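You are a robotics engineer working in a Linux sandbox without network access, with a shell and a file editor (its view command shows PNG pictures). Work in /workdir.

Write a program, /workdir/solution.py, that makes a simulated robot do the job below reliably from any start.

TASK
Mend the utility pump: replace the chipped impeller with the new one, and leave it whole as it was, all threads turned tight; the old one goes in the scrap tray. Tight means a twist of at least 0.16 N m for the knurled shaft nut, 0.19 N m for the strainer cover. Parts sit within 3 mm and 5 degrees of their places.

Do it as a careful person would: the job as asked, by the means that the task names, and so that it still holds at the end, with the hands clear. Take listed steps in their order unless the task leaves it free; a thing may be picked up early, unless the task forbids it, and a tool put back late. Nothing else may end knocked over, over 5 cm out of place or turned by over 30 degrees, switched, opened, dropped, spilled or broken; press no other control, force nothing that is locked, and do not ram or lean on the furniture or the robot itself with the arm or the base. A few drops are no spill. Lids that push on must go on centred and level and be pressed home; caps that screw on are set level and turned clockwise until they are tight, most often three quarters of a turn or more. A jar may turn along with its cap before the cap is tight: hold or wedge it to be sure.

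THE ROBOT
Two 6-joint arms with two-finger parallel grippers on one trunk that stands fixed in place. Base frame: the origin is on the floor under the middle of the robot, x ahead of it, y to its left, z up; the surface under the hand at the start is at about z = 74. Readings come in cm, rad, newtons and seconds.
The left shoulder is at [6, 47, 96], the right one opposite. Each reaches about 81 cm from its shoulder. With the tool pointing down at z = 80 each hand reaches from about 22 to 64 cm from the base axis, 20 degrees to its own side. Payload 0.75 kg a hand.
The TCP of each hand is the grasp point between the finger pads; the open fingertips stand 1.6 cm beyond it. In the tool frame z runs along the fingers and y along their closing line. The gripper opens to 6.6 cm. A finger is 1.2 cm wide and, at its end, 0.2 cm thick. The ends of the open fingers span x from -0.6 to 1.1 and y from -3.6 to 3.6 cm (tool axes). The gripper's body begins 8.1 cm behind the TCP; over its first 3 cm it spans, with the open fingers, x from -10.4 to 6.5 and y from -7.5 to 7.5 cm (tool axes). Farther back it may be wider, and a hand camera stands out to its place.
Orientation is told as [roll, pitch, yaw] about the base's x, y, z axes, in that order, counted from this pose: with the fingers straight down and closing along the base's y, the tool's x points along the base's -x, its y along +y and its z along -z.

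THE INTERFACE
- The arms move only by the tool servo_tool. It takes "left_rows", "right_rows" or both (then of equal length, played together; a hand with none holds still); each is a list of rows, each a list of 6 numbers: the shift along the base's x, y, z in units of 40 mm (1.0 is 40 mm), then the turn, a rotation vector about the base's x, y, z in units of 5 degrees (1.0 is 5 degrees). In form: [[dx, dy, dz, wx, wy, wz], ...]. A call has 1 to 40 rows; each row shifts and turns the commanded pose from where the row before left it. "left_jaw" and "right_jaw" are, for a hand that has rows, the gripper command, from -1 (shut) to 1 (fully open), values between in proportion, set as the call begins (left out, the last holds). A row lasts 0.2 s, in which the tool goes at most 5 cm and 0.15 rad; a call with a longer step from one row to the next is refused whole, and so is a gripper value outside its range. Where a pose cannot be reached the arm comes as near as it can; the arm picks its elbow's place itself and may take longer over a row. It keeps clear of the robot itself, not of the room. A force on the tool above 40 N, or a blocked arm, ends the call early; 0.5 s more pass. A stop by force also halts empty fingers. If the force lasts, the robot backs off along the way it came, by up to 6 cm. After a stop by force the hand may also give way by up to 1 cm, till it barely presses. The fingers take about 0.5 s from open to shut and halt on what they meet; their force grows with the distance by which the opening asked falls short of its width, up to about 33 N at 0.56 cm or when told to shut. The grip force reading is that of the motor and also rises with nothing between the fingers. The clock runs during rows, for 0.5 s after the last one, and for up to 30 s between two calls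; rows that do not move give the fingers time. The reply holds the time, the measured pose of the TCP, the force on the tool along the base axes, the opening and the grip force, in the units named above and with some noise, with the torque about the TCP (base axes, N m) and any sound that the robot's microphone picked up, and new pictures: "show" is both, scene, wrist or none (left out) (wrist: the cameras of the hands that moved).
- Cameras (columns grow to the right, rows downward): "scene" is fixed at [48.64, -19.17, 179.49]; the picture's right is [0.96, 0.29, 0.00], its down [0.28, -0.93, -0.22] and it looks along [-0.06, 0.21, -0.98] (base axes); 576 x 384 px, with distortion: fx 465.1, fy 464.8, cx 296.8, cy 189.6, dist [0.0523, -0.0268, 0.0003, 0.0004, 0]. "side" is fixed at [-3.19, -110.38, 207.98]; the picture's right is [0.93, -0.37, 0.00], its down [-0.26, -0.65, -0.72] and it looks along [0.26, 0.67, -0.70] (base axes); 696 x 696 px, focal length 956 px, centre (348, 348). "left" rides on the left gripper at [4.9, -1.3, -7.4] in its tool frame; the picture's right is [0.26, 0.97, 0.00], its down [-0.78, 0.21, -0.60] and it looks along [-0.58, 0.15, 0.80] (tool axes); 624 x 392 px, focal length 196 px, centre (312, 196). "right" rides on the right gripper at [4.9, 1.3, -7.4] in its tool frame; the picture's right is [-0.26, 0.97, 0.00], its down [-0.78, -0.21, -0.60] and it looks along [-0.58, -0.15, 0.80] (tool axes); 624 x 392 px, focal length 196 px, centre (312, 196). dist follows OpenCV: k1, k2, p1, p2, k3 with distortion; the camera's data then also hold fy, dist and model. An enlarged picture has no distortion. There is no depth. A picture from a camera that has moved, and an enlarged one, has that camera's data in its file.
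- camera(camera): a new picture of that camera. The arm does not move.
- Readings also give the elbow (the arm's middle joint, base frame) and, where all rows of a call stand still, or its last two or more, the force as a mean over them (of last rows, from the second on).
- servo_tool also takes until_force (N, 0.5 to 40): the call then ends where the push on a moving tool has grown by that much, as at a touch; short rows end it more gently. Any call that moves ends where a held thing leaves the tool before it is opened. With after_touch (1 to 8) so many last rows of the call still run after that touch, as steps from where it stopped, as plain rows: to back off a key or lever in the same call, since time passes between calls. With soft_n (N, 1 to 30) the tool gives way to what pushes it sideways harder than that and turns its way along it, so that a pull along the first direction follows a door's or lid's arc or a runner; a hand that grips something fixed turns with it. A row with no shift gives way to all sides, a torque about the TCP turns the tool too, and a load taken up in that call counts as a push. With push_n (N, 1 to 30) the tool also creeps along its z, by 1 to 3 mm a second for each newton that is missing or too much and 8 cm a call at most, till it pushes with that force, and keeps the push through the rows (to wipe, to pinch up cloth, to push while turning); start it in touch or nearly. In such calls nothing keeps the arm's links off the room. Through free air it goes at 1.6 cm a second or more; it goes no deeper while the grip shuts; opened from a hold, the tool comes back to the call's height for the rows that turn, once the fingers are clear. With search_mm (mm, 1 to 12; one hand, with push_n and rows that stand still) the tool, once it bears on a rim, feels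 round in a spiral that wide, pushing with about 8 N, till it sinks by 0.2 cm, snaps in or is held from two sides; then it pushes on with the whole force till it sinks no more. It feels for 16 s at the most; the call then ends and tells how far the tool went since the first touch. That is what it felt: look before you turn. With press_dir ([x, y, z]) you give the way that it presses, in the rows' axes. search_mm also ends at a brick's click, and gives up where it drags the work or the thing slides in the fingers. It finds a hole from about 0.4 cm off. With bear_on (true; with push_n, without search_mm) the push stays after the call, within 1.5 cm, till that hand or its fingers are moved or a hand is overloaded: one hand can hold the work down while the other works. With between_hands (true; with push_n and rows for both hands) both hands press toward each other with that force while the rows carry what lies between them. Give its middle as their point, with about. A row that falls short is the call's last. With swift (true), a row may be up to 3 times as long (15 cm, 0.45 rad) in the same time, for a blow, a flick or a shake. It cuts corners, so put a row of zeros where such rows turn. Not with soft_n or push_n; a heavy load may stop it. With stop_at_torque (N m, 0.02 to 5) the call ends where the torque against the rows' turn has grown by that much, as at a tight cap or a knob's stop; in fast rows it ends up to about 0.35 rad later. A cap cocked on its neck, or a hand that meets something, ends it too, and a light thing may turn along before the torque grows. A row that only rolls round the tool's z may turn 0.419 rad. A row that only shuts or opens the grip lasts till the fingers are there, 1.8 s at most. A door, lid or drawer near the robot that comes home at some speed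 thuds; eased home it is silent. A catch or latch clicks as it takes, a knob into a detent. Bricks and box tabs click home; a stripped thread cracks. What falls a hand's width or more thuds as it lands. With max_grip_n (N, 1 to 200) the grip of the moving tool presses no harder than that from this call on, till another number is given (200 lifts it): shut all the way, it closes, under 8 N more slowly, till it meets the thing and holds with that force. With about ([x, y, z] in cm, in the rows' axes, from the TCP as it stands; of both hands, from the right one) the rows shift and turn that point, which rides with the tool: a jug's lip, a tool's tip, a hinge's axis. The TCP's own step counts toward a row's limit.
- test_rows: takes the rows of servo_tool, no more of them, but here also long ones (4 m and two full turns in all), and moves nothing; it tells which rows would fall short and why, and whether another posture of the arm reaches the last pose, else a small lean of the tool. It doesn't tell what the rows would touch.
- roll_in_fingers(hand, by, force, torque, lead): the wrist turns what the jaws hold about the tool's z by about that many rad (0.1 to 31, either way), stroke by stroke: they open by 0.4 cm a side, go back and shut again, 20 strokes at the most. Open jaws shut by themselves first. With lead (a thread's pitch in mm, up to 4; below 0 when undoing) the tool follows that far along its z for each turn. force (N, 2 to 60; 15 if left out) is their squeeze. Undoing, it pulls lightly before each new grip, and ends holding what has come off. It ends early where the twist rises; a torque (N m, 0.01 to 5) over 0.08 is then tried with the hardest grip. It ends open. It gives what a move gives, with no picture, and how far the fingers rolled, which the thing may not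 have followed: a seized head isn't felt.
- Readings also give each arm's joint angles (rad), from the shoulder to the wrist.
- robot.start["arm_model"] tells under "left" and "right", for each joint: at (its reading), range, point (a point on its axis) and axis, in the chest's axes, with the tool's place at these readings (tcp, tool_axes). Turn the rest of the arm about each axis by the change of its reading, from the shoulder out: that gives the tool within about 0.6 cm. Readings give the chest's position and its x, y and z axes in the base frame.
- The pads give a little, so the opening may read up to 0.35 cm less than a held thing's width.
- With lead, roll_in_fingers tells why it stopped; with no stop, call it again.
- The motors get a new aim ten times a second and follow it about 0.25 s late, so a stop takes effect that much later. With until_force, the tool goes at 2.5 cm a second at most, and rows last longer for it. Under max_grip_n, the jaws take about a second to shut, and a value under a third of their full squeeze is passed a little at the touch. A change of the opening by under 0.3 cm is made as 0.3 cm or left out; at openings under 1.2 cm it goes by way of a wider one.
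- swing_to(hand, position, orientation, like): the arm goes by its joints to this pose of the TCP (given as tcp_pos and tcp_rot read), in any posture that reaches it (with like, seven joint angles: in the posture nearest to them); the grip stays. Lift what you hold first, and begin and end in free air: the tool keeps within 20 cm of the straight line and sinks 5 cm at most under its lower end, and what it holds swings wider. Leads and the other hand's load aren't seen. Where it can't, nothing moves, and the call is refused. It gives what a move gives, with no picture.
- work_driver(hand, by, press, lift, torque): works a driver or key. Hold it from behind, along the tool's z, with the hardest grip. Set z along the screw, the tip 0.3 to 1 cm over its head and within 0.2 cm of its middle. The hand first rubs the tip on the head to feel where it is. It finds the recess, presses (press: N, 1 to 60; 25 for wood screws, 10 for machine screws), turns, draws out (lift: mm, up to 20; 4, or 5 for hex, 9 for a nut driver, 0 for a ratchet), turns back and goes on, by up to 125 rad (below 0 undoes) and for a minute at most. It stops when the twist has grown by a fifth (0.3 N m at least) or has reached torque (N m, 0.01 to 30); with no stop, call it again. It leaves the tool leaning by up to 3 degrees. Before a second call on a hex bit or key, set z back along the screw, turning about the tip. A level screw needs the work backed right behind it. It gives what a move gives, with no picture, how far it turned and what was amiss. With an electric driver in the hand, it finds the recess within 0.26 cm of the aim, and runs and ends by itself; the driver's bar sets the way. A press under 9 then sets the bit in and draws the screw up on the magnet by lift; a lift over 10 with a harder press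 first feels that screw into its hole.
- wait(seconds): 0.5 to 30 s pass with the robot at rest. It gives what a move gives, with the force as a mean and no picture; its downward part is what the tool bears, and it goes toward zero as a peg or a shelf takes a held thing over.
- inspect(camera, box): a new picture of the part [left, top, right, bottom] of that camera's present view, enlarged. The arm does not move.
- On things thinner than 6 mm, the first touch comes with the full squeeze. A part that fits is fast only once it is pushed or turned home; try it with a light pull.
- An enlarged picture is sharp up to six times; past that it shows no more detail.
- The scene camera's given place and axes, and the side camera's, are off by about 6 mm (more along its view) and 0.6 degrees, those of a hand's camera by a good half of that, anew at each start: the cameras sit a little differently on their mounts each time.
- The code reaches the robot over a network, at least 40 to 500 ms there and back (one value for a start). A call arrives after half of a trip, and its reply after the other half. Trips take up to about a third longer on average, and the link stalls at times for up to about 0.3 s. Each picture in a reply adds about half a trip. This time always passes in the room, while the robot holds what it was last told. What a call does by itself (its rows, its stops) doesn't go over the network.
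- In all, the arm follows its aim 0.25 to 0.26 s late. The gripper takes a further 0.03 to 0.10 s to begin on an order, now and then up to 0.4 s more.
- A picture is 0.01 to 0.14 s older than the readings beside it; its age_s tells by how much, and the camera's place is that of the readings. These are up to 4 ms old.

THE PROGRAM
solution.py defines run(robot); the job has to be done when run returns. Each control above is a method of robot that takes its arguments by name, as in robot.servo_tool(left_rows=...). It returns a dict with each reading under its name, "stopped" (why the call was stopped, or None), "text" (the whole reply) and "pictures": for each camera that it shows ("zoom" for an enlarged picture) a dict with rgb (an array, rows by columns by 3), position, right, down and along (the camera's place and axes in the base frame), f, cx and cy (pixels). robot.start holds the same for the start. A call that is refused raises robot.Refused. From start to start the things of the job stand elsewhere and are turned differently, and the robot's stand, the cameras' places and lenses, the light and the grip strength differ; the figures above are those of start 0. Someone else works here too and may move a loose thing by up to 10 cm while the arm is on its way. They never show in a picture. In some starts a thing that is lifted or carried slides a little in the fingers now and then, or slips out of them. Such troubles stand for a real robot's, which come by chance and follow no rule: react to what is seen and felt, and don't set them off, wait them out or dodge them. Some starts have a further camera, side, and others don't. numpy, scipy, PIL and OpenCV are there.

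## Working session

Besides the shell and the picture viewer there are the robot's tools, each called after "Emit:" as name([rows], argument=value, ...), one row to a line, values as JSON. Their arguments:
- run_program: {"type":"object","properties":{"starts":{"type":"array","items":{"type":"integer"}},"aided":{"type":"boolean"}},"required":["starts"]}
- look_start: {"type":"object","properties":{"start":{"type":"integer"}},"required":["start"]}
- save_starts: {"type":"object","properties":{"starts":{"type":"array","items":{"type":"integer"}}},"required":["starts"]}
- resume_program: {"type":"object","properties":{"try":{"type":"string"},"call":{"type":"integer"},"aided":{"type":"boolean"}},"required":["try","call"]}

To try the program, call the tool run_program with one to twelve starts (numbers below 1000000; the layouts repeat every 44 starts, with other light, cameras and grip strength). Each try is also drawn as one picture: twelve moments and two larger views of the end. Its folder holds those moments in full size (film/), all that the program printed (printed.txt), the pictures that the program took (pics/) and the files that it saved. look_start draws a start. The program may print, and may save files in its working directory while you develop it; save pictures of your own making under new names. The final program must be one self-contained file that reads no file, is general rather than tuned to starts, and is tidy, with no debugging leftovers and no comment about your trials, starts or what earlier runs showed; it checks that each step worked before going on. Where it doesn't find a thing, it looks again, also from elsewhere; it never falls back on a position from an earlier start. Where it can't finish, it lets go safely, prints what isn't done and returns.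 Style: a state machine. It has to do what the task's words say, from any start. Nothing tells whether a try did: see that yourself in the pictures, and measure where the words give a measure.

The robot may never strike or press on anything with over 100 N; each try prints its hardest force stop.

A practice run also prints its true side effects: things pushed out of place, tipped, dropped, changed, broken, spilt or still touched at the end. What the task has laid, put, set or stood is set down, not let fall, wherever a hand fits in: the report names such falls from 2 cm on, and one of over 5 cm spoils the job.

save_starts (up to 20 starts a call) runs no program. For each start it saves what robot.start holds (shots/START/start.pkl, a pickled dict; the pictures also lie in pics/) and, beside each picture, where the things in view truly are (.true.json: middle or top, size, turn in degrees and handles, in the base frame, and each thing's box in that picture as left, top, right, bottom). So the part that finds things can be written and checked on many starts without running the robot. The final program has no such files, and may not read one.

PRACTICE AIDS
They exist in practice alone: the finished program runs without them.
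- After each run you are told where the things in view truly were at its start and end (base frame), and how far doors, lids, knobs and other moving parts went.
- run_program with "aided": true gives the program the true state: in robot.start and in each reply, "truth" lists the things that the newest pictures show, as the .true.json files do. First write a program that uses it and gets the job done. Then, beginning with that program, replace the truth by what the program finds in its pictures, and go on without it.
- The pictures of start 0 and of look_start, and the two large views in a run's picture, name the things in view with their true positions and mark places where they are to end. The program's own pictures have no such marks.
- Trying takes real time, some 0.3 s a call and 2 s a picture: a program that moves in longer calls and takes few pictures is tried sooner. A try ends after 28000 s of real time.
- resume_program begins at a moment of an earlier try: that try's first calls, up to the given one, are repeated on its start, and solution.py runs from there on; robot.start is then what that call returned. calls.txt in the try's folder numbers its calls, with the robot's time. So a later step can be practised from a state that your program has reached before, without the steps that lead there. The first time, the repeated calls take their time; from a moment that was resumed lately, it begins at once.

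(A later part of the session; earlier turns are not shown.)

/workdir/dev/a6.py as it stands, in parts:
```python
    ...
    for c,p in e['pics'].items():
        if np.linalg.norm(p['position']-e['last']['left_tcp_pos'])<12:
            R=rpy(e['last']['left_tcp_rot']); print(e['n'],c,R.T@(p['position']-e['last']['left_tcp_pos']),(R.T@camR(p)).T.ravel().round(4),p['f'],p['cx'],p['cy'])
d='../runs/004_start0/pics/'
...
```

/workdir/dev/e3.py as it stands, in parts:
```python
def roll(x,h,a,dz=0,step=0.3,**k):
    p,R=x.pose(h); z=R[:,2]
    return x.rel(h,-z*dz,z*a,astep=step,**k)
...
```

```bash
mkdir -p /workdir/src; cd /workdir; cat > src/a_geom.py <<'E'
import itertools

import cv2
import numpy as np
from scipy.ndimage import map_coordinates
from scipy.spatial.transform import Rotation

UP = np.array([0.0, 0.0, 1.0])
DOWN = np.diag([-1.0, 1.0, -1.0])           # tool axes with the fingers straight down
DEG = np.pi / 180


# ---------------------------------------------------------------- geometry

def turn(vector):
    return Rotation.from_rotvec(vector).as_matrix()


def spin(angle):
    return turn(UP * angle)


def rotvec(R):
    return Rotation.from_matrix(R).as_rotvec()


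def unit(v):
    return v / np.linalg.norm(v, axis=-1, keepdims=True)


def size(v):
    return float(np.linalg.norm(v))


def wrap(angle, period=2 * np.pi):
    return (angle + period / 2) % period - period / 2


def swing(a, b):
    """The rotation vector that takes direction a to direction b by the shortest way."""
    axis = np.cross(a, b)
    return axis / max(size(axis), 1e-12) * np.arctan2(size(axis), a @ b)


class Pose:
    """A place p and axes R; a @ b chains poses, pose(points) maps points."""

    def __init__(self, p=(0, 0, 0), R=np.eye(3)):
        self.p, self.R = np.array(p, float), np.array(R, float)

    def __matmul__(self, other):
        return Pose(self(other.p), self.R @ other.R)

    def __call__(self, points):
        return np.asarray(points, float) @ self.R.T + self.p

    def inv(self):
        return Pose(-self.R.T @ self.p, self.R.T)

    def moved(self, shift=(0, 0, 0), rotation=(0, 0, 0), pivot=None):
        Q = turn(np.array(rotation, float))
        pivot = self.p if pivot is None else pivot
        return Pose(pivot + Q @ (self.p - pivot) + shift, Q @ self.R)

    def raised(self, dz):
        return self.moved(UP * dz)

    @property
    def yaw(self):
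        return float(np.arctan2(self.R[1, 0] - self.R[0, 1], self.R[0, 0] + self.R[1, 1]))

    @property
    def tilt(self):
        return float(np.arccos(np.clip(self.R[2, 2], -1, 1)))


class Chain:
    """Forward and inverse kinematics of one arm, from the robot's own arm model."""
    JOINTS = [0, 1, 3, 4, 5, 6]

    def __init__(self, start, side):
        model = start["arm_model"][side]
        chest = Pose(start["chest position"], np.array(start["chest axes"]).T)
        self.axes = unit(np.array(model["axis"])[self.JOINTS] @ chest.R.T)
        self.points = chest(np.array(model["point"])[self.JOINTS])
        self.zero = np.array(model["at"])[self.JOINTS]
        self.low, self.high = np.array(model["range"])[self.JOINTS].T
        self.tool = chest @ Pose(model["tcp"], turn(rotvec(np.array(model["tool_axes"]).T)))
        self.shoulder = self.points[1]
        self.span = size(self.points[2] - self.points[1]) + size(self.points[4] - self.points[2])
        self.hand_length = size(self.tool.p - self.points[4])

    def forward(self, q):
        T, axes, points = Pose(), [], []
        for a, p, Q in zip(self.axes, self.points, turn(self.axes * (q - self.zero)[:, None])):
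            axes.append(T.R @ a)
            points.append(T(p))
            T = T @ Pose(p - Q @ p, Q)
        T = T @ self.tool
        return T, np.r_[np.cross(axes, T.p - points).T, np.array(axes).T]

    def slack(self, pose):
        """How many cm of reach the arm has to spare at this tool pose."""
        return self.span - size(pose.p - self.hand_length * pose.R[:, 2] - self.shoulder)

E
cat > src/b_view.py <<'E'

# ---------------------------------------------------------------- pictures and edge fitting

class View:
    """A picture, its lens and the pose of its camera (x right, y down, z along)."""

    def __init__(self, picture, pose=None):
        self.rgb = np.asarray(picture["rgb"], np.float32)
        self.height, self.width = self.rgb.shape[:2]
        self.f = np.array([picture["f"], picture.get("fy", picture["f"])])
        self.centre = np.array([picture["cx"], picture["cy"]])
        self.dist = picture.get("dist")
        axes = np.array([picture["right"], picture["down"], picture["along"]]).T
        self.pose = pose or Pose(picture["position"], turn(rotvec(axes)))
        self.cache = {}

    def distort(self, xy):
        if self.dist is None:
            return xy
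        k1, k2, p1, p2, k3 = self.dist
        x, y = xy[..., 0], xy[..., 1]
        r2 = np.minimum(x * x + y * y, 2.0)
        k = 1 + r2 * (k1 + r2 * (k2 + r2 * k3))
        return np.stack([x * k + 2 * p1 * x * y + p2 * (r2 + 2 * x * x),
                         y * k + 2 * p2 * x * y + p1 * (r2 + 2 * y * y)], -1)

    def pixels(self, points):
        q = (np.asarray(points) - self.pose.p) @ self.pose.R
        return self.distort(q[..., :2] / np.maximum(q[..., 2:], 1e-3)) * self.f + self.centre

    def on_plane(self, pixels, z):
        """Where the rays through these pixels meet the level plane at height z."""
        seen = (np.asarray(pixels, float) - self.centre) / self.f
        xy = seen
        for _ in range(6):
            xy = xy + seen - self.distort(xy)
        rays = np.concatenate([xy, np.ones_like(xy[..., :1])], -1) @ self.pose.R.T
        return self.pose.p + rays * (z - self.pose.p[2]) / np.minimum(rays[..., 2:], -1e-3)

    def inside(self, u, margin=2):
        return (u[..., 0] > margin) & (u[..., 0] < self.width - margin) & \
               (u[..., 1] > margin) & (u[..., 1] < self.height - margin)

    def scale(self, point):
        """Pixels to a cm at this point."""
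        return self.f[0] / max((point - self.pose.p) @ self.pose.R[:, 2], 1.0)

    def channel(self, name, blur=0.7):
        if (name, blur) not in self.cache:
            r, g, b = np.moveaxis(cv2.GaussianBlur(self.rgb, (0, 0), blur), 2, 0)
            total = r + g + b
            self.cache[name, blur] = {
                "light": lambda: total / 3,
                "shade": lambda: np.log(total / 3 + 12),
                "warm": lambda: (r - b) / (total + 90),
                "yellow": lambda: ((r + g) / 2 - b) / ((r + g) / 2 + 20),
                "red": lambda: (r - np.maximum(g, b)) / (r + 30),
            }[name]()
        return self.cache[name, blur]

    def sample(self, name, u, blur=0.7):
        return map_coordinates(self.channel(name, blur), [u[..., 1] - 0.5, u[..., 0] - 0.5], order=1, mode="nearest")

    def top_down(self, name, centre, half, step, blur=0.7):
        """The channel on a level square round centre: values, which of them are in view, their places."""
        s = np.arange(-half, half + step / 2, step)
        grid = np.stack(np.broadcast_arrays(s[:, None], s[None, :], 0.0), -1) + centre
        u = self.pixels(grid)
        return self.sample(name, u, blur), self.inside(u), grid


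class Edges:
    """Points on a thing's edges, in its own frame. Seen from above, the thing lies left of the tangents.

    sign is +1 where the channel is higher on the thing than beside it, -1 where lower, 0 where either may be.
    least is the smallest step in the channel that counts; lit leaves out edges that border on something dark.
    """

    def __init__(self, points, tangents, channel, sign, least, lit=False):
        self.points, self.tangents = points, tangents
        self.channel, self.sign, self.least, self.lit = channel, sign, least, lit


def line(a, b, n):
    a, b = np.array(a, float), np.array(b, float)
    return a + (b - a) * ((np.arange(n) + 0.5) / n)[:, None], np.tile(unit(b - a), (n, 1))


def arc(radius, z, n, middle=0.0, half=np.pi):
    a = middle + half * (2 * (np.arange(n) + 0.5) / n - 1)
    return np.c_[radius * np.cos(a), radius * np.sin(a), np.full(n, z)], np.c_[-np.sin(a), np.cos(a), np.zeros(n)]


def joined(parts):
    return tuple(np.concatenate(column) for column in zip(*parts))


def project_edges(view, edges, pose):
    """The edge points in the world and in the picture, with the picture's outward normals."""
    P = pose(edges.points)
    u = view.pixels(P)
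    t = view.pixels(P + 0.01 * edges.tangents @ pose.R.T) - u
    t /= np.linalg.norm(t, axis=1, keepdims=True) + 1e-9
    return P, u, np.c_[-t[:, 1], t[:, 0]]


def dark_level(view):
    return 0.27 * np.percentile(view.channel("light")[::4, ::4], 85)


def match_edges(view, edges, pose, reach):
    """Searches across each edge point for the step in the picture: which were found, where, and the normals."""
    _, u, n = project_edges(view, edges, pose)
    s = np.arange(-reach - 1.5, reach + 1.51, 0.5)
    side = np.c_[-n[:, 1], n[:, 0]]
    profile = sum(view.sample(edges.channel, u[:, None] + s[:, None] * n[:, None] + o * side[:, None])
                  for o in (-1, 0, 1)) / 3
    step, s = profile[:, :-4] - profile[:, 4:], s[2:-2]
    step = step * edges.sign if edges.sign else np.abs(step)
    k = (step * (1 - 0.4 * (s / s[-1]) ** 2)).argmax(1)
    rows = np.arange(len(u))
    for _ in range(2):
        k = np.clip(k, 1, len(s) - 2)
        k = k - 1 + np.stack([step[rows, k + i] for i in (-1, 0, 1)]).argmax(0)
    found = (k > 0) & (k < len(s) - 1)
    k = np.clip(k, 1, len(s) - 2)
    a, b, c = (step[rows, k + i] for i in (-1, 0, 1))
    at = u + n * (s[k] + np.clip(0.25 * (a - c) / (a - 2 * b + c - 1e-9), -0.5, 0.5))[:, None]
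    found &= (b > edges.least) & view.inside(at, 3)
    if edges.lit:
        found &= np.minimum(view.sample("light", at + 3 * n), view.sample("light", at - 3 * n)) > dark_level(view)
    return found, at, n


def edge_score(view, shape, poses, gap):
    """How well each of many poses lays the thing's edges on steps in the picture, blurred over gap pixels."""
    middle = poses[len(poses) // 2]
    R, p = np.array([T.R for T in poses]), np.array([T.p for T in poses])
    total, count = 0.0, 0
    for edges in shape(middle.inv()(view.pose.p)):
        u = view.pixels(np.einsum("kij,nj->kni", R, edges.points) + p[:, None])
        t = view.pixels(np.einsum("kij,nj->kni", R, edges.points + 0.01 * edges.tangents) + p[:, None]) - u
        n = np.stack([-t[..., 1], t[..., 0]], -1) / (np.linalg.norm(t, axis=-1, keepdims=True) + 1e-9)
        inner, outer = u - gap * n, u + gap * n
        step = view.sample(edges.channel, inner, gap / 2) - view.sample(edges.channel, outer, gap / 2)
        step = step * edges.sign if edges.sign else np.abs(step)
        usable = view.inside(u)
        if edges.lit:
            usable &= np.minimum(view.sample("light", inner), view.sample("light", outer)) > dark_level(view)
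        total = total + (np.tanh(step / (4 * edges.least)) * usable).sum(1)
        count += len(edges.points)
    return total / count


def best_poses(view, shape, poses, gap, keep=1):
    return [poses[i] for i in np.argsort(-edge_score(view, shape, poses, gap))[:keep]]


class Fit:
    """A fitted pose, the share and number of edge points that agree with it, and its standard errors."""

    def __init__(self, pose, shares, count, errors):
        self.pose, self.shares, self.count, self.errors = pose, shares, count, errors
        self.share = float(np.mean(shares))


def fit_edges(view, shape, pose, sigma, reaches, prior=None, pivot=None, noise=0.5):
    """Moves a rigid thing until its edges lie on those in the picture.

    shape(eye) gives the edges as seen from that point of the thing's frame. sigma holds how far the
    pose may differ from the prior in x, y, z (cm) and about x, y, z (rad), turning about pivot.
    """
    prior = prior or pose
    pivot = prior.p if pivot is None else pivot
    anchor = prior.inv()(pivot)
    stiffness = np.diag(1 / np.square(sigma))
    normal = stiffness
    for reach in reaches:
        groups = shape(pose.inv()(view.pose.p))
        matches = [match_edges(view, edges, pose, reach) for edges in groups]
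        points, at, n = joined([(e.points[f], a[f], m[f]) for e, (f, a, m) in zip(groups, matches)])
        width = max(noise, reach / 4)
        for _ in range(5):
            P, centre = pose(points), pose(anchor)
            u = view.pixels(P)
            miss = ((at - u) * n).sum(1)
            slope = np.stack([((view.pixels(P + 0.01 * e) - u) * n).sum(1) / 0.01 for e in np.eye(3)], 1)
            A = np.c_[slope, np.cross(P - centre, slope)]
            weight = 1 / (1 + (miss / width) ** 2) ** 2 / (2 * width) ** 2
            off = np.r_[centre - pivot, rotvec(pose.R @ prior.R.T)]
            normal = A.T @ (A * weight[:, None]) + stiffness
            d = np.linalg.solve(normal, A.T @ (weight * miss) - stiffness @ off)
            pose = pose.moved(d[:3], d[3:], centre)
    agree = [f & (np.abs(((a - view.pixels(pose(e.points))) * m).sum(1)) < 2 * noise)
             for e, (f, a, m) in zip(groups, matches)]
    return Fit(pose, [a.mean() for a in agree], sum(a.sum() for a in agree), np.sqrt(np.diag(np.linalg.inv(normal))))

E
cat > src/c_shapes.py <<'E'

# ---------------------------------------------------------------- the things, in cm

TABLE_Z = 74.0
BOARD_Z = 75.4
BOARD_HALF = np.array([11.5, 27.0])
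FINGER_TIP = 1.6


def board_shape(eye):
    """The board's outline against the bench; its frame lies in the middle of its top."""
    corners = BOARD_HALF * np.array([[1, -1], [1, 1], [-1, 1], [-1, -1]])
    groups = []
    for a, b in zip(corners, np.roll(corners, -1, 0)):
        outward = (a + b) / 2
        z = TABLE_Z - BOARD_Z if (eye[:2] - outward) @ outward > 0 else 0.0
        groups.append(Edges(*line([*a, z], [*b, z], 50), "warm", 1, 0.012, lit=True))
    return groups


def finger_shape(opening):
    """The outline of both fingertips in the tool's frame, as the hand's camera sees it."""
    def shape(eye):
        groups = []
        for s in (-1, 1):
            near, far = np.array([0.5, s * opening / 2, FINGER_TIP]), np.array([-0.5, s * opening / 2, FINGER_TIP])
            outer = near + [0, s * 0.15, 0]
            path = [outer + 1.2 * np.array([0.195, s * 0.46, -1]), outer, near, far, far + [-0.05, -s * 0.03, -1]]
            path = path[::-s]
            groups.append(Edges(*joined([line(path[i], path[i + 1], 16) for i in range(4) if size(path[i] - path[i + 1]) > 0.5]),
                                "shade", -1, 0.15))
        return groups
    return shape


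def nominal_mount(side):
    s = 1 if side == "left" else -1
    axes = [[s * 0.257, 0.9665, 0], [-0.775, s * 0.2055, -0.5975], [-0.577, s * 0.153, 0.802]]
    return Pose([4.86, -s * 1.28, -7.4], turn(rotvec(np.array(axes).T)))


def find_mount(picture, side, opening):
    """The pose of a hand's camera in the tool's frame, from where it sees the fingertips; None if it doesn't."""
    mount = nominal_mount(side)
    view, shape = View(picture, mount), finger_shape(opening)
    k = view.f[0] / 200
    steps = np.arange(-1.2, 1.21, 0.12)
    guesses = [Pose(mount.R @ [a, b, c]) for a, b, c in itertools.product(steps, steps, steps[::2])]
    guess, = best_poses(view, shape, guesses, 1.5 * k)
    fit = fit_edges(view, shape, guess, [0.5] * 3 + [1e-4] * 3, [3 * k, 1.5 * k, k, 2], Pose(), noise=0.7)
    return fit.pose.inv() @ mount if min(fit.shares) > 0.6 else None


def fit_board(view, board, pivot, lost):
    """Where the board seems to be in a hand's view; lost means that the hand's error isn't known yet."""
    sigma = [1.5] * 3 + [4 * DEG] * 3 if lost else [0.6] * 3 + [1.2 * DEG] * 3
    guesses = [board]
    if lost:
        steps = np.arange(-10, 10.1, 2) * DEG
        poses = [board.moved(rotation=w, pivot=view.pose.p) for w in itertools.product(steps, steps, steps)]
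        guesses = best_poses(view, board_shape, poses, 5, keep=4)
    fits = [fit_edges(view, board_shape, g, sigma, [12, 8, 5, 3, 2, 2], board, pivot, 0.35) for g in guesses]
    return max(fits, key=lambda fit: fit.count)

E
cd dev; cat > t.py <<'E'
import sys,glob,pickle,json,time
for _f in sorted(glob.glob('/workdir/src/*.py')): exec(compile(open(_f).read(),_f,'exec'))
np.set_printoptions(precision=3, suppress=True, linewidth=220)
def load(f):
    p=json.load(open(f[:-4]+'.json')); p['rgb']=cv2.imread(f)[:,:,::-1].copy(); return p
def start(i): return pickle.load(open(f'/workdir/shots/{i}/start.pkl','rb'))
def truth(i):
    T={}
    for f in glob.glob(f'/workdir/shots/{i}/pics/*.true.json'):
        for t in json.load(open(f))['things']: T[t['name']]=t
    return T
def readpose(r,h): return Pose(r[h+'_tcp_pos'],Rotation.from_euler('xyz',r[h+'_tcp_rot']).as_matrix()@DOWN)
def draw(view,items,k=1.0,gamma=1.0,nrm=0):
    im=cv2.resize(((view.rgb[:,:,::-1]/255)**gamma*255).astype(np.uint8),None,fx=k,fy=k,interpolation=cv2.INTER_CUBIC)
    for shape,pose in items:
        for e in shape(pose.inv()(view.pose.p)):
            _,u,n=project_edges(view,e,pose); f,at,_=match_edges(view,e,pose,2)
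            for a,b,ok in zip(u,n,f):
                if abs(a).max()<5000:
                    c=(0,255,0) if ok else (0,0,255)
                    cv2.circle(im,tuple(np.round((a*k-.5)*16).astype(int)),12,c,-1,cv2.LINE_AA,4)
                    if nrm: cv2.line(im,tuple((a*k).astype(int)),tuple((a*k+b*nrm).astype(int)),c,1)
    return im
def mont(ims,nc,out='/workdir/m.png',W=None,labels=None):
    if W: ims=[cv2.resize(i,None,fx=W/i.shape[1],fy=W/i.shape[1],interpolation=cv2.INTER_AREA) for i in ims]
    H=max(i.shape[0] for i in ims);W=max(i.shape[1] for i in ims);o=[]
    for k,i in enumerate(ims):
        z=np.zeros((H,W,3),np.uint8); z[:i.shape[0],:i.shape[1]]=i; o.append(z)
        if labels: cv2.putText(z,str(labels[k]),(3,13),0,0.45,(0,0,0),3);cv2.putText(z,str(labels[k]),(3,13),0,0.45,(0,255,255),1)
    while len(o)%nc: o.append(o[0]*0)
    cv2.imwrite(out,np.vstack([np.hstack(o[k:k+nc]) for k in range(0,len(o),nc)]))
E
cat > a8.py <<'E'
from t import *
C=turn(np.array([0.086,-0.105,0.112])*DEG)@nominal_mount('left').R; c=np.array([4.781,-1.245,-7.524])
def pl(p,u1,u2):
    r=[C@np.r_[(np.array(u)-p[1:])/p[0],1] for u in(u1,u2)]; return unit(np.cross(*r))
n1=pl((1173.4,672,457),(288.4,247.9),(214.6,391.9)); n2=pl((1173.4,-78,277),(246.4,228.9),(277.4,391.9))
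print('far edge a,b',np.linalg.solve([[n1[0],-n1[1]],[n2[0],n2[1]]],[n1[2],n2[2]]))
for i in range(20):
    s=start(i); T=truth(i); b=Pose([*T['pump repair board']['centre'][:2],BOARD_Z]); o=str(i)
    for h in('left','right'):
        t0=time.time(); m=find_mount(s['pictures'][h],h,6.6); 
        o+=f" | {None if m is None else (m.p-nominal_mount(h).p).round(2)}"
        rd=readpose(s,h); v=View(s['pictures'][h],rd@(m or nominal_mount(h)))
        f=fit_board(v,b,rd.p,True); tr=b@f.pose.inv()@rd
        o+=f" d{(tr.p-rd.p).round(1)} w{(rotvec(tr.R@rd.R.T)/DEG).round(1)} {np.round(f.shares,1)} e{f.errors[:3].max():.2f}"
    print(o,round(time.time()-t0,1))
E
python3 a8.py
```

```text
far edge a,b [-0.331  0.085]
0 | None d[-0.   1.2  0.4] w[-0.6  3.6  1.8] [0.3 0.8 0.7 0.8] e0.32 | None d[-0.2  1.4  0.6] w[ 1.4 -5.1  2.7] [0.6 0.9 0.7 1. ] e0.20 0.4
1 | None d[-0.5 -0.8  0.5] w[-1.5  1.2 -1.4] [0.4 0.5 1.  0.7] e0.50 | None d[ 0.8 -0.1 -0.3] w[ 0.2 -1.   0.3] [0.4 0.2 0.5 1. ] e0.54 0.4
2 | None d[-0.5  0.1  0.5] w[-0.8 -0.3  0.7] [0.7 1.  0.3 0.5] e0.20 | None d[-0.2  0.4 -0.4] w[ 2.6  0.6 -1.5] [0.4 0.5 0.4 1. ] e0.36 0.4
3 | None d[0.5 0.8 0.1] w[0.1 1.7 1.2] [0.5 0.7 0.7 0.8] e0.25 | None d[ 0.9  0.2 -0.2] w[-1.6 -3.1  4.3] [0.3 0.  0.  1. ] e1.18 0.4
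4 | None d[-0.3 -0.3 -0.1] w[-1.2 -3.2 -3.5] [0.4 1.  0.8 0.9] e0.29 | None d[ 1.  -0.1  0.2] w[-2.4 -2.5  4.2] [0.3 0.  0.4 1. ] e0.84 0.4
5 | None d[-0.5 -0.6  0.2] w[-3.4  0.5 -4.5] [0.4 0.7 1.  0.7] e0.59 | None d[-0.5  0.4 -0.1] w[ 3.8  2.2 -4.7] [0.3 0.  0.5 1. ] e1.07 0.4
6 | None d[-0.1 -0.3 -0.1] w[-3.9  1.7  3.7] [0.5 0.5 1.  0.6] e0.49 | None d[ 0.2  0.1 -0.3] w[ 0.5 -0.4 -0.3] [0.3 0.  0.2 1. ] e1.14 0.3
7 | None d[ 0.4  1.  -0.7] w[ 0.9 -1.5 -1.6] [0.3 0.9 0.8 0.9] e0.37 | None d[0.2 0.3 0. ] w[-1.4 -1.3  2.5] [0.3 0.  0.8 1. ] e0.89 0.4
8 | None d[-0.5  0.9  0.5] w[ 0.5 -1.5 -0.3] [0.4 1.  0.2 0. ] e0.87 | None d[ 0.1 -0.4 -0.1] w[0.6 1.8 1.9] [0.4 0.6 1.  1. ] e0.25 0.4
9 | None d[0.1 0.2 0.4] w[-1.6  1.6 -1.5] [0.3 0.8 0.8 0.9] e0.32 | None d[ 0.2  0.6 -0.1] w[-1.  -4.2 -3. ] [0.4 0.5 0.5 1. ] e0.35 0.4
10 | None d[ 0.3  0.5 -0.3] w[-0.9  0.2  0.5] [0.3 0.7 0.9 0.9] e0.33 | None d[ 0.4  0.1 -0.3] w[-1.6 -1.  -0.4] [0.2 0.  0.3 1. ] e1.11 0.4
11 | None d[-0.4 -0.2  0.5] w[-1.2 -0.7 -0.6] [0.4 0.8 1.  1. ] e0.32 | None d[ 0.2 -0.8 -0.3] w[-1.   1.2 -3. ] [0.3 0.1 0.9 1. ] e1.02 0.4
12 | None d[-0.2  0.4 -0.5] w[-1.9  2.6  2.3] [0.4 0.6 1.  1. ] e0.29 | None d[ 0.1 -0.   0.1] w[ 1.1 -1.5 -0.5] [0.6 0.7 0.5 1. ] e0.21 0.4
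13 | None d[-0.3 -0.7 -0.5] w[-5.1  2.2  4.8] [0.5 0.7 0.7 0.7] e0.30 | None d[-0.8 -0.1 -0.4] w[2.2 1.1 0.3] [0.6 1.  1.  1. ] e0.19 0.4
14 | None d[0.4 0.7 0.4] w[ 2.1 -0.8  0.1] [0.6 0.9 0.4 0.6] e0.24 | None d[ 0.2 -0.2  0.1] w[-2.1 -0.9  0.9] [0.4 0.  0.  1. ] e1.46 0.4
15 | None d[ 0.9  0.4 -0.2] w[ 3.3 -3.4 -1.4] [0.4 0.7 0.8 0.8] e0.30 | None d[ 0.1 -0.1 -0.5] w[-1.7 -0.3 -2.6] [0.2 0.  0.5 1. ] e0.85 0.4
16 | None d[ 0.   0.2 -0.2] w[ 1.5 -2.1 -2.2] [0.  0.8 0.2 0. ] e1.42 | None d[ 0.5 -0.3 -0.8] w[-0.3  0.6 -2.2] [0.2 0.  0.4 1. ] e1.04 0.4
17 | None d[ 0.5  1.4 -0.3] w[-0.7  2.8  0.1] [0.4 0.8 1.  0.7] e0.48 | None d[ 0.3  1.1 -0.2] w[ 0.7 -3.   2. ] [0.2 0.1 0.5 1. ] e0.88 0.4
18 | None d[ 0.3  0.5 -0. ] w[1.9 0.2 2.9] [0.4 0.4 1.  0.7] e0.38 | None d[-0.8  0.9 -0.3] w[ 1.7 -1.7  2.4] [0.4 0.9 1.  1. ] e0.22 0.4
19 | None d[ 0.3 -0.2 -0.3] w[-2.   2.1  2.6] [0.5 0.9 0.6 0.7] e0.30 | None d[-0.1  0.6 -0.1] w[ 1.1 -2.3  1.2] [0.4 0.3 0.4 1. ] e0.46 0.4
```

```bash
cd /workdir; sed -i 's/path = path\[::-s\]/path = path[::s]/; s/far + \[-0.05, -s \* 0.03, -1\]/far + [-0.33, s * 0.085, -1]/' src/c_shapes.py; cd dev; python3 a8.py | cut -c1-200; python3 - <<'E'
from t import *
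ims=[]
for f,w in(('006_zoom',6.59),('007_zoom',6.59),('010_zoom',1.04)):
    p=load('../runs/004_start0/pics/'+f+'.png'); m=Pose([4.781,-1.245,-7.524],turn(np.array([0.086,-0.105,0.112])*DEG)@nominal_mount('left').R)
    ims.append(draw(View(p,m),[(finger_shape(w),Pose())],gamma=0.6))
print(find_mount(p,'left',1.04).p)
mont(ims,3)
E
```

```text
far edge a,b [-0.331  0.085]
0 | [-0.09  0.02  0.  ] d[-0.1  1.2  0.4] w[-0.6  3.6  1.8] [0.3 0.8 0.7 0.8] e0.32 | [-0.37  0.15 -0.6 ] d[-0.5  1.2 -0. ] w[ 1.4 -5.1  2.7] [0.6 0.9 0.7 1. ] e0.20 0.4
1 | [-0.08 -0.31 -0.29] d[-0.6 -0.5  0.2] w[-1.5  1.2 -1.4] [0.5 0.5 1.  0.7] e0.50 | [-0.75  0.04  0.53] d[ 0.1 -0.1  0.2] w[ 0.2 -0.9  0.3] [0.4 0.2 0.5 1. ] e0.54 0.4
2 | [ 0.16  0.11 -0.34] d[-0.4  0.   0.1] w[-0.8 -0.3  0.7] [0.7 1.  0.3 0.5] e0.20 | [-0.41 -0.01  0.23] d[-0.6  0.4 -0.1] w[ 2.6  0.7 -1.5] [0.4 0.5 0.4 1. ] e0.36 0.3
3 | [-0.54  0.08  0.07] d[-0.   0.7  0.2] w[0.1 1.7 1.2] [0.5 0.7 0.7 0.8] e0.25 | [-0.67 -0.09  0.51] d[0.5 0.3 0.3] w[-1.6 -2.6  4.3] [0.3 0.  0.  1. ] e1.18 0.4
4 | [ 0.18 -0.16  0.14] d[-0.2 -0.2  0.1] w[-1.2 -3.2 -3.5] [0.4 1.  0.8 0.9] e0.29 | [-0.66 -0.21 -0.21] d[0.6 0.  0.1] w[-2.3 -2.   4.2] [0.3 0.  0.4 1. ] e0.80 0.4
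5 | [-0.04 -0.   -0.06] d[-0.5 -0.6  0.2] w[-3.4  0.5 -4.5] [0.4 0.7 1.  0.7] e0.59 | [-0.15 -0.09  0.27] d[-0.7  0.5  0.2] w[ 3.9  2.2 -4.7] [0.3 0.  0.5 1. ] e1.07 0.4
6 | [-0.97  0.04  0.4 ] d[-1.  -0.4  0.4] w[-3.9  1.7  3.7] [0.5 0.5 1.  0.6] e0.49 | [-0.36 -0.18  0.36] d[-0.   0.3  0.1] w[ 0.6 -0.1 -0.3] [0.3 0.  0.2 1. ] e1.14 0.4
7 | [-0.37  0.14  0.61] d[ 0.   0.8 -0.1] w[ 0.9 -1.5 -1.6] [0.3 0.9 0.8 0.9] e0.37 | [-0.24  0.15  0.17] d[-0.1  0.2  0.2] w[-1.4 -1.2  2.5] [0.3 0.  0.8 1. ] e0.89 0.4
8 | [ 0.33  0.08 -0.39] d[-0.3  0.7  0.2] w[ 0.7 -1.6 -0.2] [0.4 1.  0.2 0. ] e0.86 | [-0.54 -0.38  0.44] d[-0.4 -0.1  0.4] w[0.7 1.8 1.9] [0.4 0.6 1.  1. ] e0.25 0.4
9 | [-0.5  -0.25 -0.24] d[-0.4  0.5  0.1] w[-1.6  1.6 -1.5] [0.3 0.8 0.8 0.9] e0.32 | [-0.24 -0.07 -0.09] d[ 0.   0.7 -0.2] w[-1.1 -4.2 -3. ] [0.4 0.5 0.5 1. ] e0.35 0.4
10 | [-0.53  0.    0.44] d[-0.2  0.5  0.2] w[-0.9  0.3  0.5] [0.3 0.7 0.9 0.9] e0.33 | [-0.33 -0.05  0.3 ] d[0.2 0.1 0.1] w[-1.6 -0.8 -0.4] [0.2 0.  0.3 1. ] e1.12 0.4
11 | [-0.06 -0.2  -0.51] d[-0.5  0.   0. ] w[-1.1 -0.7 -0.6] [0.4 0.8 1.  1. ] e0.32 | [-0.62 -0.2   0.52] d[-0.5 -0.6  0.1] w[-1.  1. -3.] [0.3 0.1 0.9 1. ] e1.02 0.4
12 | [-0.26 -0.04  0.69] d[-0.4  0.5  0.2] w[-1.9  2.6  2.3] [0.4 0.6 1.  1. ] e0.29 | [-0.44 -0.07 -0.1 ] d[-0.3  0.1  0. ] w[ 1.1 -1.5 -0.5] [0.6 0.7 0.5 1. ] e0.21 0.4
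13 | [-0.74 -0.05  0.76] d[-1.  -0.6  0.3] w[-5.1  2.2  4.8] [0.5 0.7 0.7 0.7] e0.30 | [-0.1  -0.47  0.43] d[-0.9  0.4 -0. ] w[2.2 1.1 0.3] [0.6 1.  1.  1. ] e0.19 0.4
14 | [-0.25  0.16 -0.32] d[0.1 0.5 0.1] w[ 2.1 -0.8  0.1] [0.6 0.9 0.4 0.6] e0.24 | [-0.85 -0.21  0.56] d[0.1 0.  0. ] w[-2.1 -0.3  0.9] [0.4 0.  0.  1. ] e1.46 0.3
15 | [-0.63 -0.08 -0.01] d[ 0.2  0.5 -0.2] w[ 3.3 -3.4 -1.4] [0.4 0.7 0.8 0.8] e0.30 | [-0.47  0.05  0.17] d[-0.2 -0.1 -0.2] w[-1.7 -0.1 -2.6] [0.2 0.  0.5 1. ] e0.85 0.4
16 | [-0.34 -0.28 -0.03] d[-0.1  0.3 -0.2] w[ 1.8 -1.9 -2.3] [0.  0.8 0.1 0. ] e1.42 | [-0.76  0.24  0.58] d[-0.  -0.4 -0.1] w[-0.4  0.9 -2.2] [0.2 0.  0.4 1. ] e1.04 0.4
17 | [-0.88 -0.14  0.28] d[-0.3  1.5  0.1] w[-0.6  2.9  0.1] [0.4 0.8 1.  0.7] e0.48 | [-0.6   0.2   0.05] d[-0.1  0.9 -0. ] w[ 0.7 -2.6  2. ] [0.2 0.1 0.5 1. ] e0.88 0.4
18 | [-0.37 -0.01  0.21] d[-0.   0.5  0.2] w[1.9 0.2 2.9] [0.4 0.4 1.  0.7] e0.38 | [-0.11 -0.09  0.48] d[-0.9  1.   0.2] w[ 1.7 -1.8  2.5] [0.4 0.9 1.  1. ] e0.22 0.4
19 | [-0.52 -0.02  0.49] d[-0.2 -0.2  0.2] w[-2.   2.1  2.6] [0.5 0.9 0.6 0.7] e0.30 | [-0.27  0.06  0.07] d[-0.3  0.6  0. ] w[ 1.1 -2.3  1.2] [0.4 0.3 0.4 1. ] e0.46 0.4
[ 4.914 -1.318 -7.855]
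```

View /workdir/m.png

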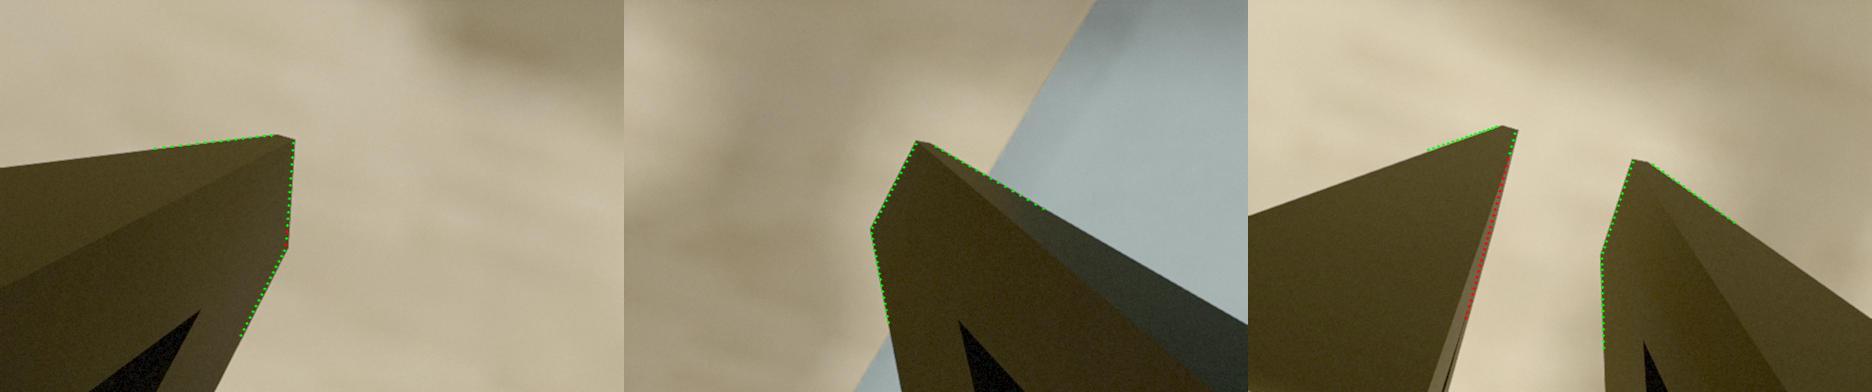

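```bash
cd /workdir; sed -i 's/"shade", -1, 0.15))/"light", -1, 8))/' src/c_shapes.py; cat > src/e_hand.py <<'E'

# ---------------------------------------------------------------- the hands

class Stuck(Exception):
    """The job can't go on."""


def tool_pose(p, yaw, lean=(0, 0, 0)):
    """The pose of a tool that points down, is turned by yaw and then leant by a rotation vector."""
    return Pose(p, turn(np.array(lean, float)) @ spin(yaw) @ DOWN)


class Link:
    """The robot, with its newest readings."""

    def __init__(self, robot):
        self.robot, self.readings = robot, dict(robot.start)

    def call(self, control, **arguments):
        reply = getattr(self.robot, control)(**arguments)
        self.readings.update(reply)
        return reply

    def picture(self, camera, box=None):
        if box is None:
            return self.call("camera", camera=camera)["pictures"][camera]
        return self.call("inspect", camera=camera, box=[int(round(b)) for b in box])["pictures"]["zoom"]

    def close_up(self, camera, view, point, half):
        """An enlarged picture round a point, at least half cm to each side."""
        reach = np.clip(half * view.scale(point) * np.array([view.width / view.height, 1.0]),
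                        [view.width / 12, view.height / 12], [view.width / 2 - 1, view.height / 2 - 1])
        middle = np.clip(view.pixels(point), reach, [view.width, view.height] - reach)
        return self.picture(camera, [*(middle - reach), *(middle + reach)])


class Hand:
    """One arm. Poses are true ones: the readings are corrected by what the hand's camera sees of the board."""

    def __init__(self, link, side):
        self.link, self.side = link, side
        self.chain = Chain(link.robot.start, side)
        self.mount = nominal_mount(side)
        self.offset, self.twist, self.lost = np.zeros(3), np.eye(3), True
        self.aim = self.read

    def value(self, name):
        return self.link.readings[f"{self.side}_{name}"]

    @property
    def read(self):
        return Pose(self.value("tcp_pos"), Rotation.from_euler("xyz", self.value("tcp_rot")).as_matrix() @ DOWN)

    @property
    def pose(self):
        return Pose(self.read.p + self.offset, self.twist @ self.read.R)

    @property
    def opening(self):
        return self.value("gripper_width")

    @property
    def wrist(self):
        """The last joint's angle, counter-clockwise from above."""
        return self.value("joint angles")[6] * np.sign(self.chain.axes[5][2])

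    def as_read(self, pose):
        return Pose(pose.p - self.offset, self.twist.T @ pose.R)

    def heading(self, p):
        """The yaw that the tool has at p with its last joint in the middle."""
        d = p - self.chain.shoulder
        return float(np.arctan2(d[1], d[0]))

    def split(self, pose):
        """A tool pose's yaw, as the last joint can reach it, and its lean."""
        lean = swing(-UP, pose.R[:, 2])
        heading = self.heading(pose.p)
        return heading + wrap(Pose(R=turn(-lean) @ pose.R @ DOWN).yaw - heading), lean

    def follow(self, aims, rest=0, jaw=None, **options):
        """Runs through commanded poses, one a row; gives the reply."""
        rows, last = [], self.aim
        for aim in aims:
            rows.append([*((aim.p - last.p) / 4), *(rotvec(aim.R @ last.R.T) / (5 * DEG))])
            last = aim
        rows += [[0.0] * 6] * rest
        if jaw is not None:
            options[f"{self.side}_jaw"] = jaw
        for first in range(0, len(rows), 40):
            reply = self.link.call("servo_tool", **{f"{self.side}_rows": rows[first:first + 40]}, **options)
            if reply["stopped"]:
                last = self.read
                break
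        self.aim = last
        return reply

    def steer(self, aim, step=2.5, rest=2, **options):
        """Takes the commanded pose straight to aim, by at most step cm a row."""
        (yaw0, lean0), (yaw1, lean1), p0 = self.split(self.aim), self.split(aim), self.aim.p
        n = int(max(size(aim.p - p0) / step, (abs(yaw1 - yaw0) + size(lean1 - lean0)) / 0.13)) + 1
        return self.follow([tool_pose(p0 + s * (aim.p - p0), yaw0 + s * (yaw1 - yaw0), lean0 + s * (lean1 - lean0))
                            for s in np.arange(1, n + 1) / n], rest, **options)

    def go(self, target, **options):
        return self.steer(self.as_read(target), **options)

    def nudge(self, shift=(0, 0, 0), rotation=(0, 0, 0), **options):
        return self.steer(self.aim.moved(shift, rotation), **options)

    def miss(self, target):
        return target.p - self.pose.p, rotvec(target.R @ self.pose.R.T)

    def settle(self, target, across=0.08, along=0.15, angle=0.8 * DEG, tries=12):
        """Leads the soft arm onto the target by adding what it falls short to its command."""
        for _ in range(tries):
            shift, rotation = self.miss(target)
            if size(shift[:2]) < across and abs(shift[2]) < along and size(rotation) < angle:
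                return True
            self.nudge(shift, 0.7 * rotation, step=max(0.3, size(shift) / 4), rest=1)
        return False

    def roll(self, angle, rise=0.0, step=0.25, rest=1, **options):
        """Turns the last joint, counter-clockwise from above, and rises by so many cm meanwhile."""
        n, axis = int(abs(angle) / step) + 1, -self.aim.R[:, 2]
        return self.follow([self.aim.moved(UP * rise * s, axis * angle * s) for s in np.arange(1, n + 1) / n], rest, **options)

    def jaws(self, opening, force=200):
        """Sets the opening in cm; 0 grips with the given force."""
        return self.follow([], 4, jaw=float(np.clip(opening / 3.3 - 1, -1, 1)), max_grip_n=force)

    def view(self, picture=None):
        return View(picture or self.link.picture(self.side), self.pose @ self.mount)

    def close_up(self, view, point, half):
        return self.view(self.link.close_up(self.side, view, point, half))

    def calibrate(self):
        mount = find_mount(self.link.picture(self.side, [212, 105, 412, 231]), self.side, self.opening)
        self.mount = mount or self.mount
        return mount is not None

    def locate(self, board):
        """Takes a picture and corrects the hand's pose by the board's outline in it; gives the view."""
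        view = self.view()
        fit = fit_board(view, board, self.pose.p, self.lost)
        self.fit = fit
        true = board @ fit.pose.inv() @ self.pose
        self.offset, self.twist, self.lost = true.p - self.read.p, true.R @ self.read.R.T, False
        view.pose = self.pose @ self.mount
        return view

E
cat > dev/dbg.py <<'E'

import pickle, traceback
np.set_printoptions(precision=2, suppress=True, linewidth=220)
LOG=[]
_call=Link.call
def _logged(self,control,**a):
    r=_call(self,control,**a)
    self.n=getattr(self,'n',0)+1
    for t in r.get('truth',[]): TRUTH[t['name']]=t
    LOG.append(dict(n=self.n,name=control,k=a,r={k:v for k,v in self.readings.items() if k not in('pictures','arm_model')},stopped=r.get('stopped'),pics={c:{k:v for k,v in p.items() if k!='rgb'} for c,p in r.get('pictures',{}).items()}))
    return r
Link.call=_logged
TRUTH={}
_view=Hand.view
def _v(self,picture=None):
    v=_view(self,picture); LOG[-1].update(vpose=(v.pose.p,v.pose.R),mount=(self.mount.p,self.mount.R),side=self.side); LOG[-1]['view']=v; return v
Hand.view=_v
def show(h,tag=''):
    yaw,lean=h.split(h.pose)
    print(h.link.n,f"t{h.link.readings['t']:.0f}",tag,h.side[0],h.pose.p,f'yaw{yaw/DEG:.1f}',(lean[:2]/DEG).round(1),'lag',h.aim.p-h.read.p,'F',np.round(h.value('ft_force')),'M',h.value('moment'),'w',h.opening,h.value('grip_force'),h.link.readings.get('stopped') or '')
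def save():
    for e in LOG:
        if 'view' in e: v=e.pop('view'); e['vpose']=(v.pose.p,v.pose.R)
    pickle.dump(LOG,open('log.pkl','wb'))
def dev(fn):
    def run(robot):
        for t in robot.start.get('truth',[]): TRUTH[t['name']]=t
        try: fn(robot)
        except Exception: print(traceback.format_exc()[-900:])
        finally: save()
    return run
E
cat > dev/mk.sh <<'E'
#!/bin/bash
cd /workdir; cat src/*.py dev/dbg.py "$@" > solution.py
E
cat > dev/e6.py <<'E'
@dev
def run(robot):
    link=Link(robot); L,R=Hand(link,'left'),Hand(link,'right')
    board=Pose([*TRUTH['pump repair board']['centre'][:2],BOARD_Z])
    R.go(tool_pose([25,-35,105],0))
    h=L
    c=board([0,16,20]); h.go(tool_pose(c+[0,0,8],0)); h.go(tool_pose(c,0))
    print('mount',h.calibrate(),h.mount.p)
    h.locate(board); h.go(tool_pose(c+[0,0,3],0)); h.settle(tool_pose(c+[0,0,3],0)); h.locate(board); show(h)
    h.roll(-2.7-h.wrist,rest=3)
    for i in range(7):
        h.lost=True; h.locate(board); print(round(h.wrist,2),h.offset,rotvec(h.twist)/DEG,np.round(h.fit.shares,1),h.fit.errors[:3],h.read.p)
        if i<6: h.roll(0.9,rest=3)
    for p in ([0,16,20],[0,16,10],[0,16,5],[-5,20,5],[-5,20,22],[2,0,22],[2,0,20.5],[2,0,22],[-5.5,-12.5,22],[-5.5,-12.5,12],[-5.5,-12.5,6]):
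        T=tool_pose(board(p),0); h.go(T); h.settle(T); h.locate(board); print(p,h.offset,rotvec(h.twist)/DEG,np.round(h.fit.shares,1),h.fit.errors[:3],h.pose.p-T.p)
E
dev/mk.sh dev/e6.py
```

```text
(no output)
```

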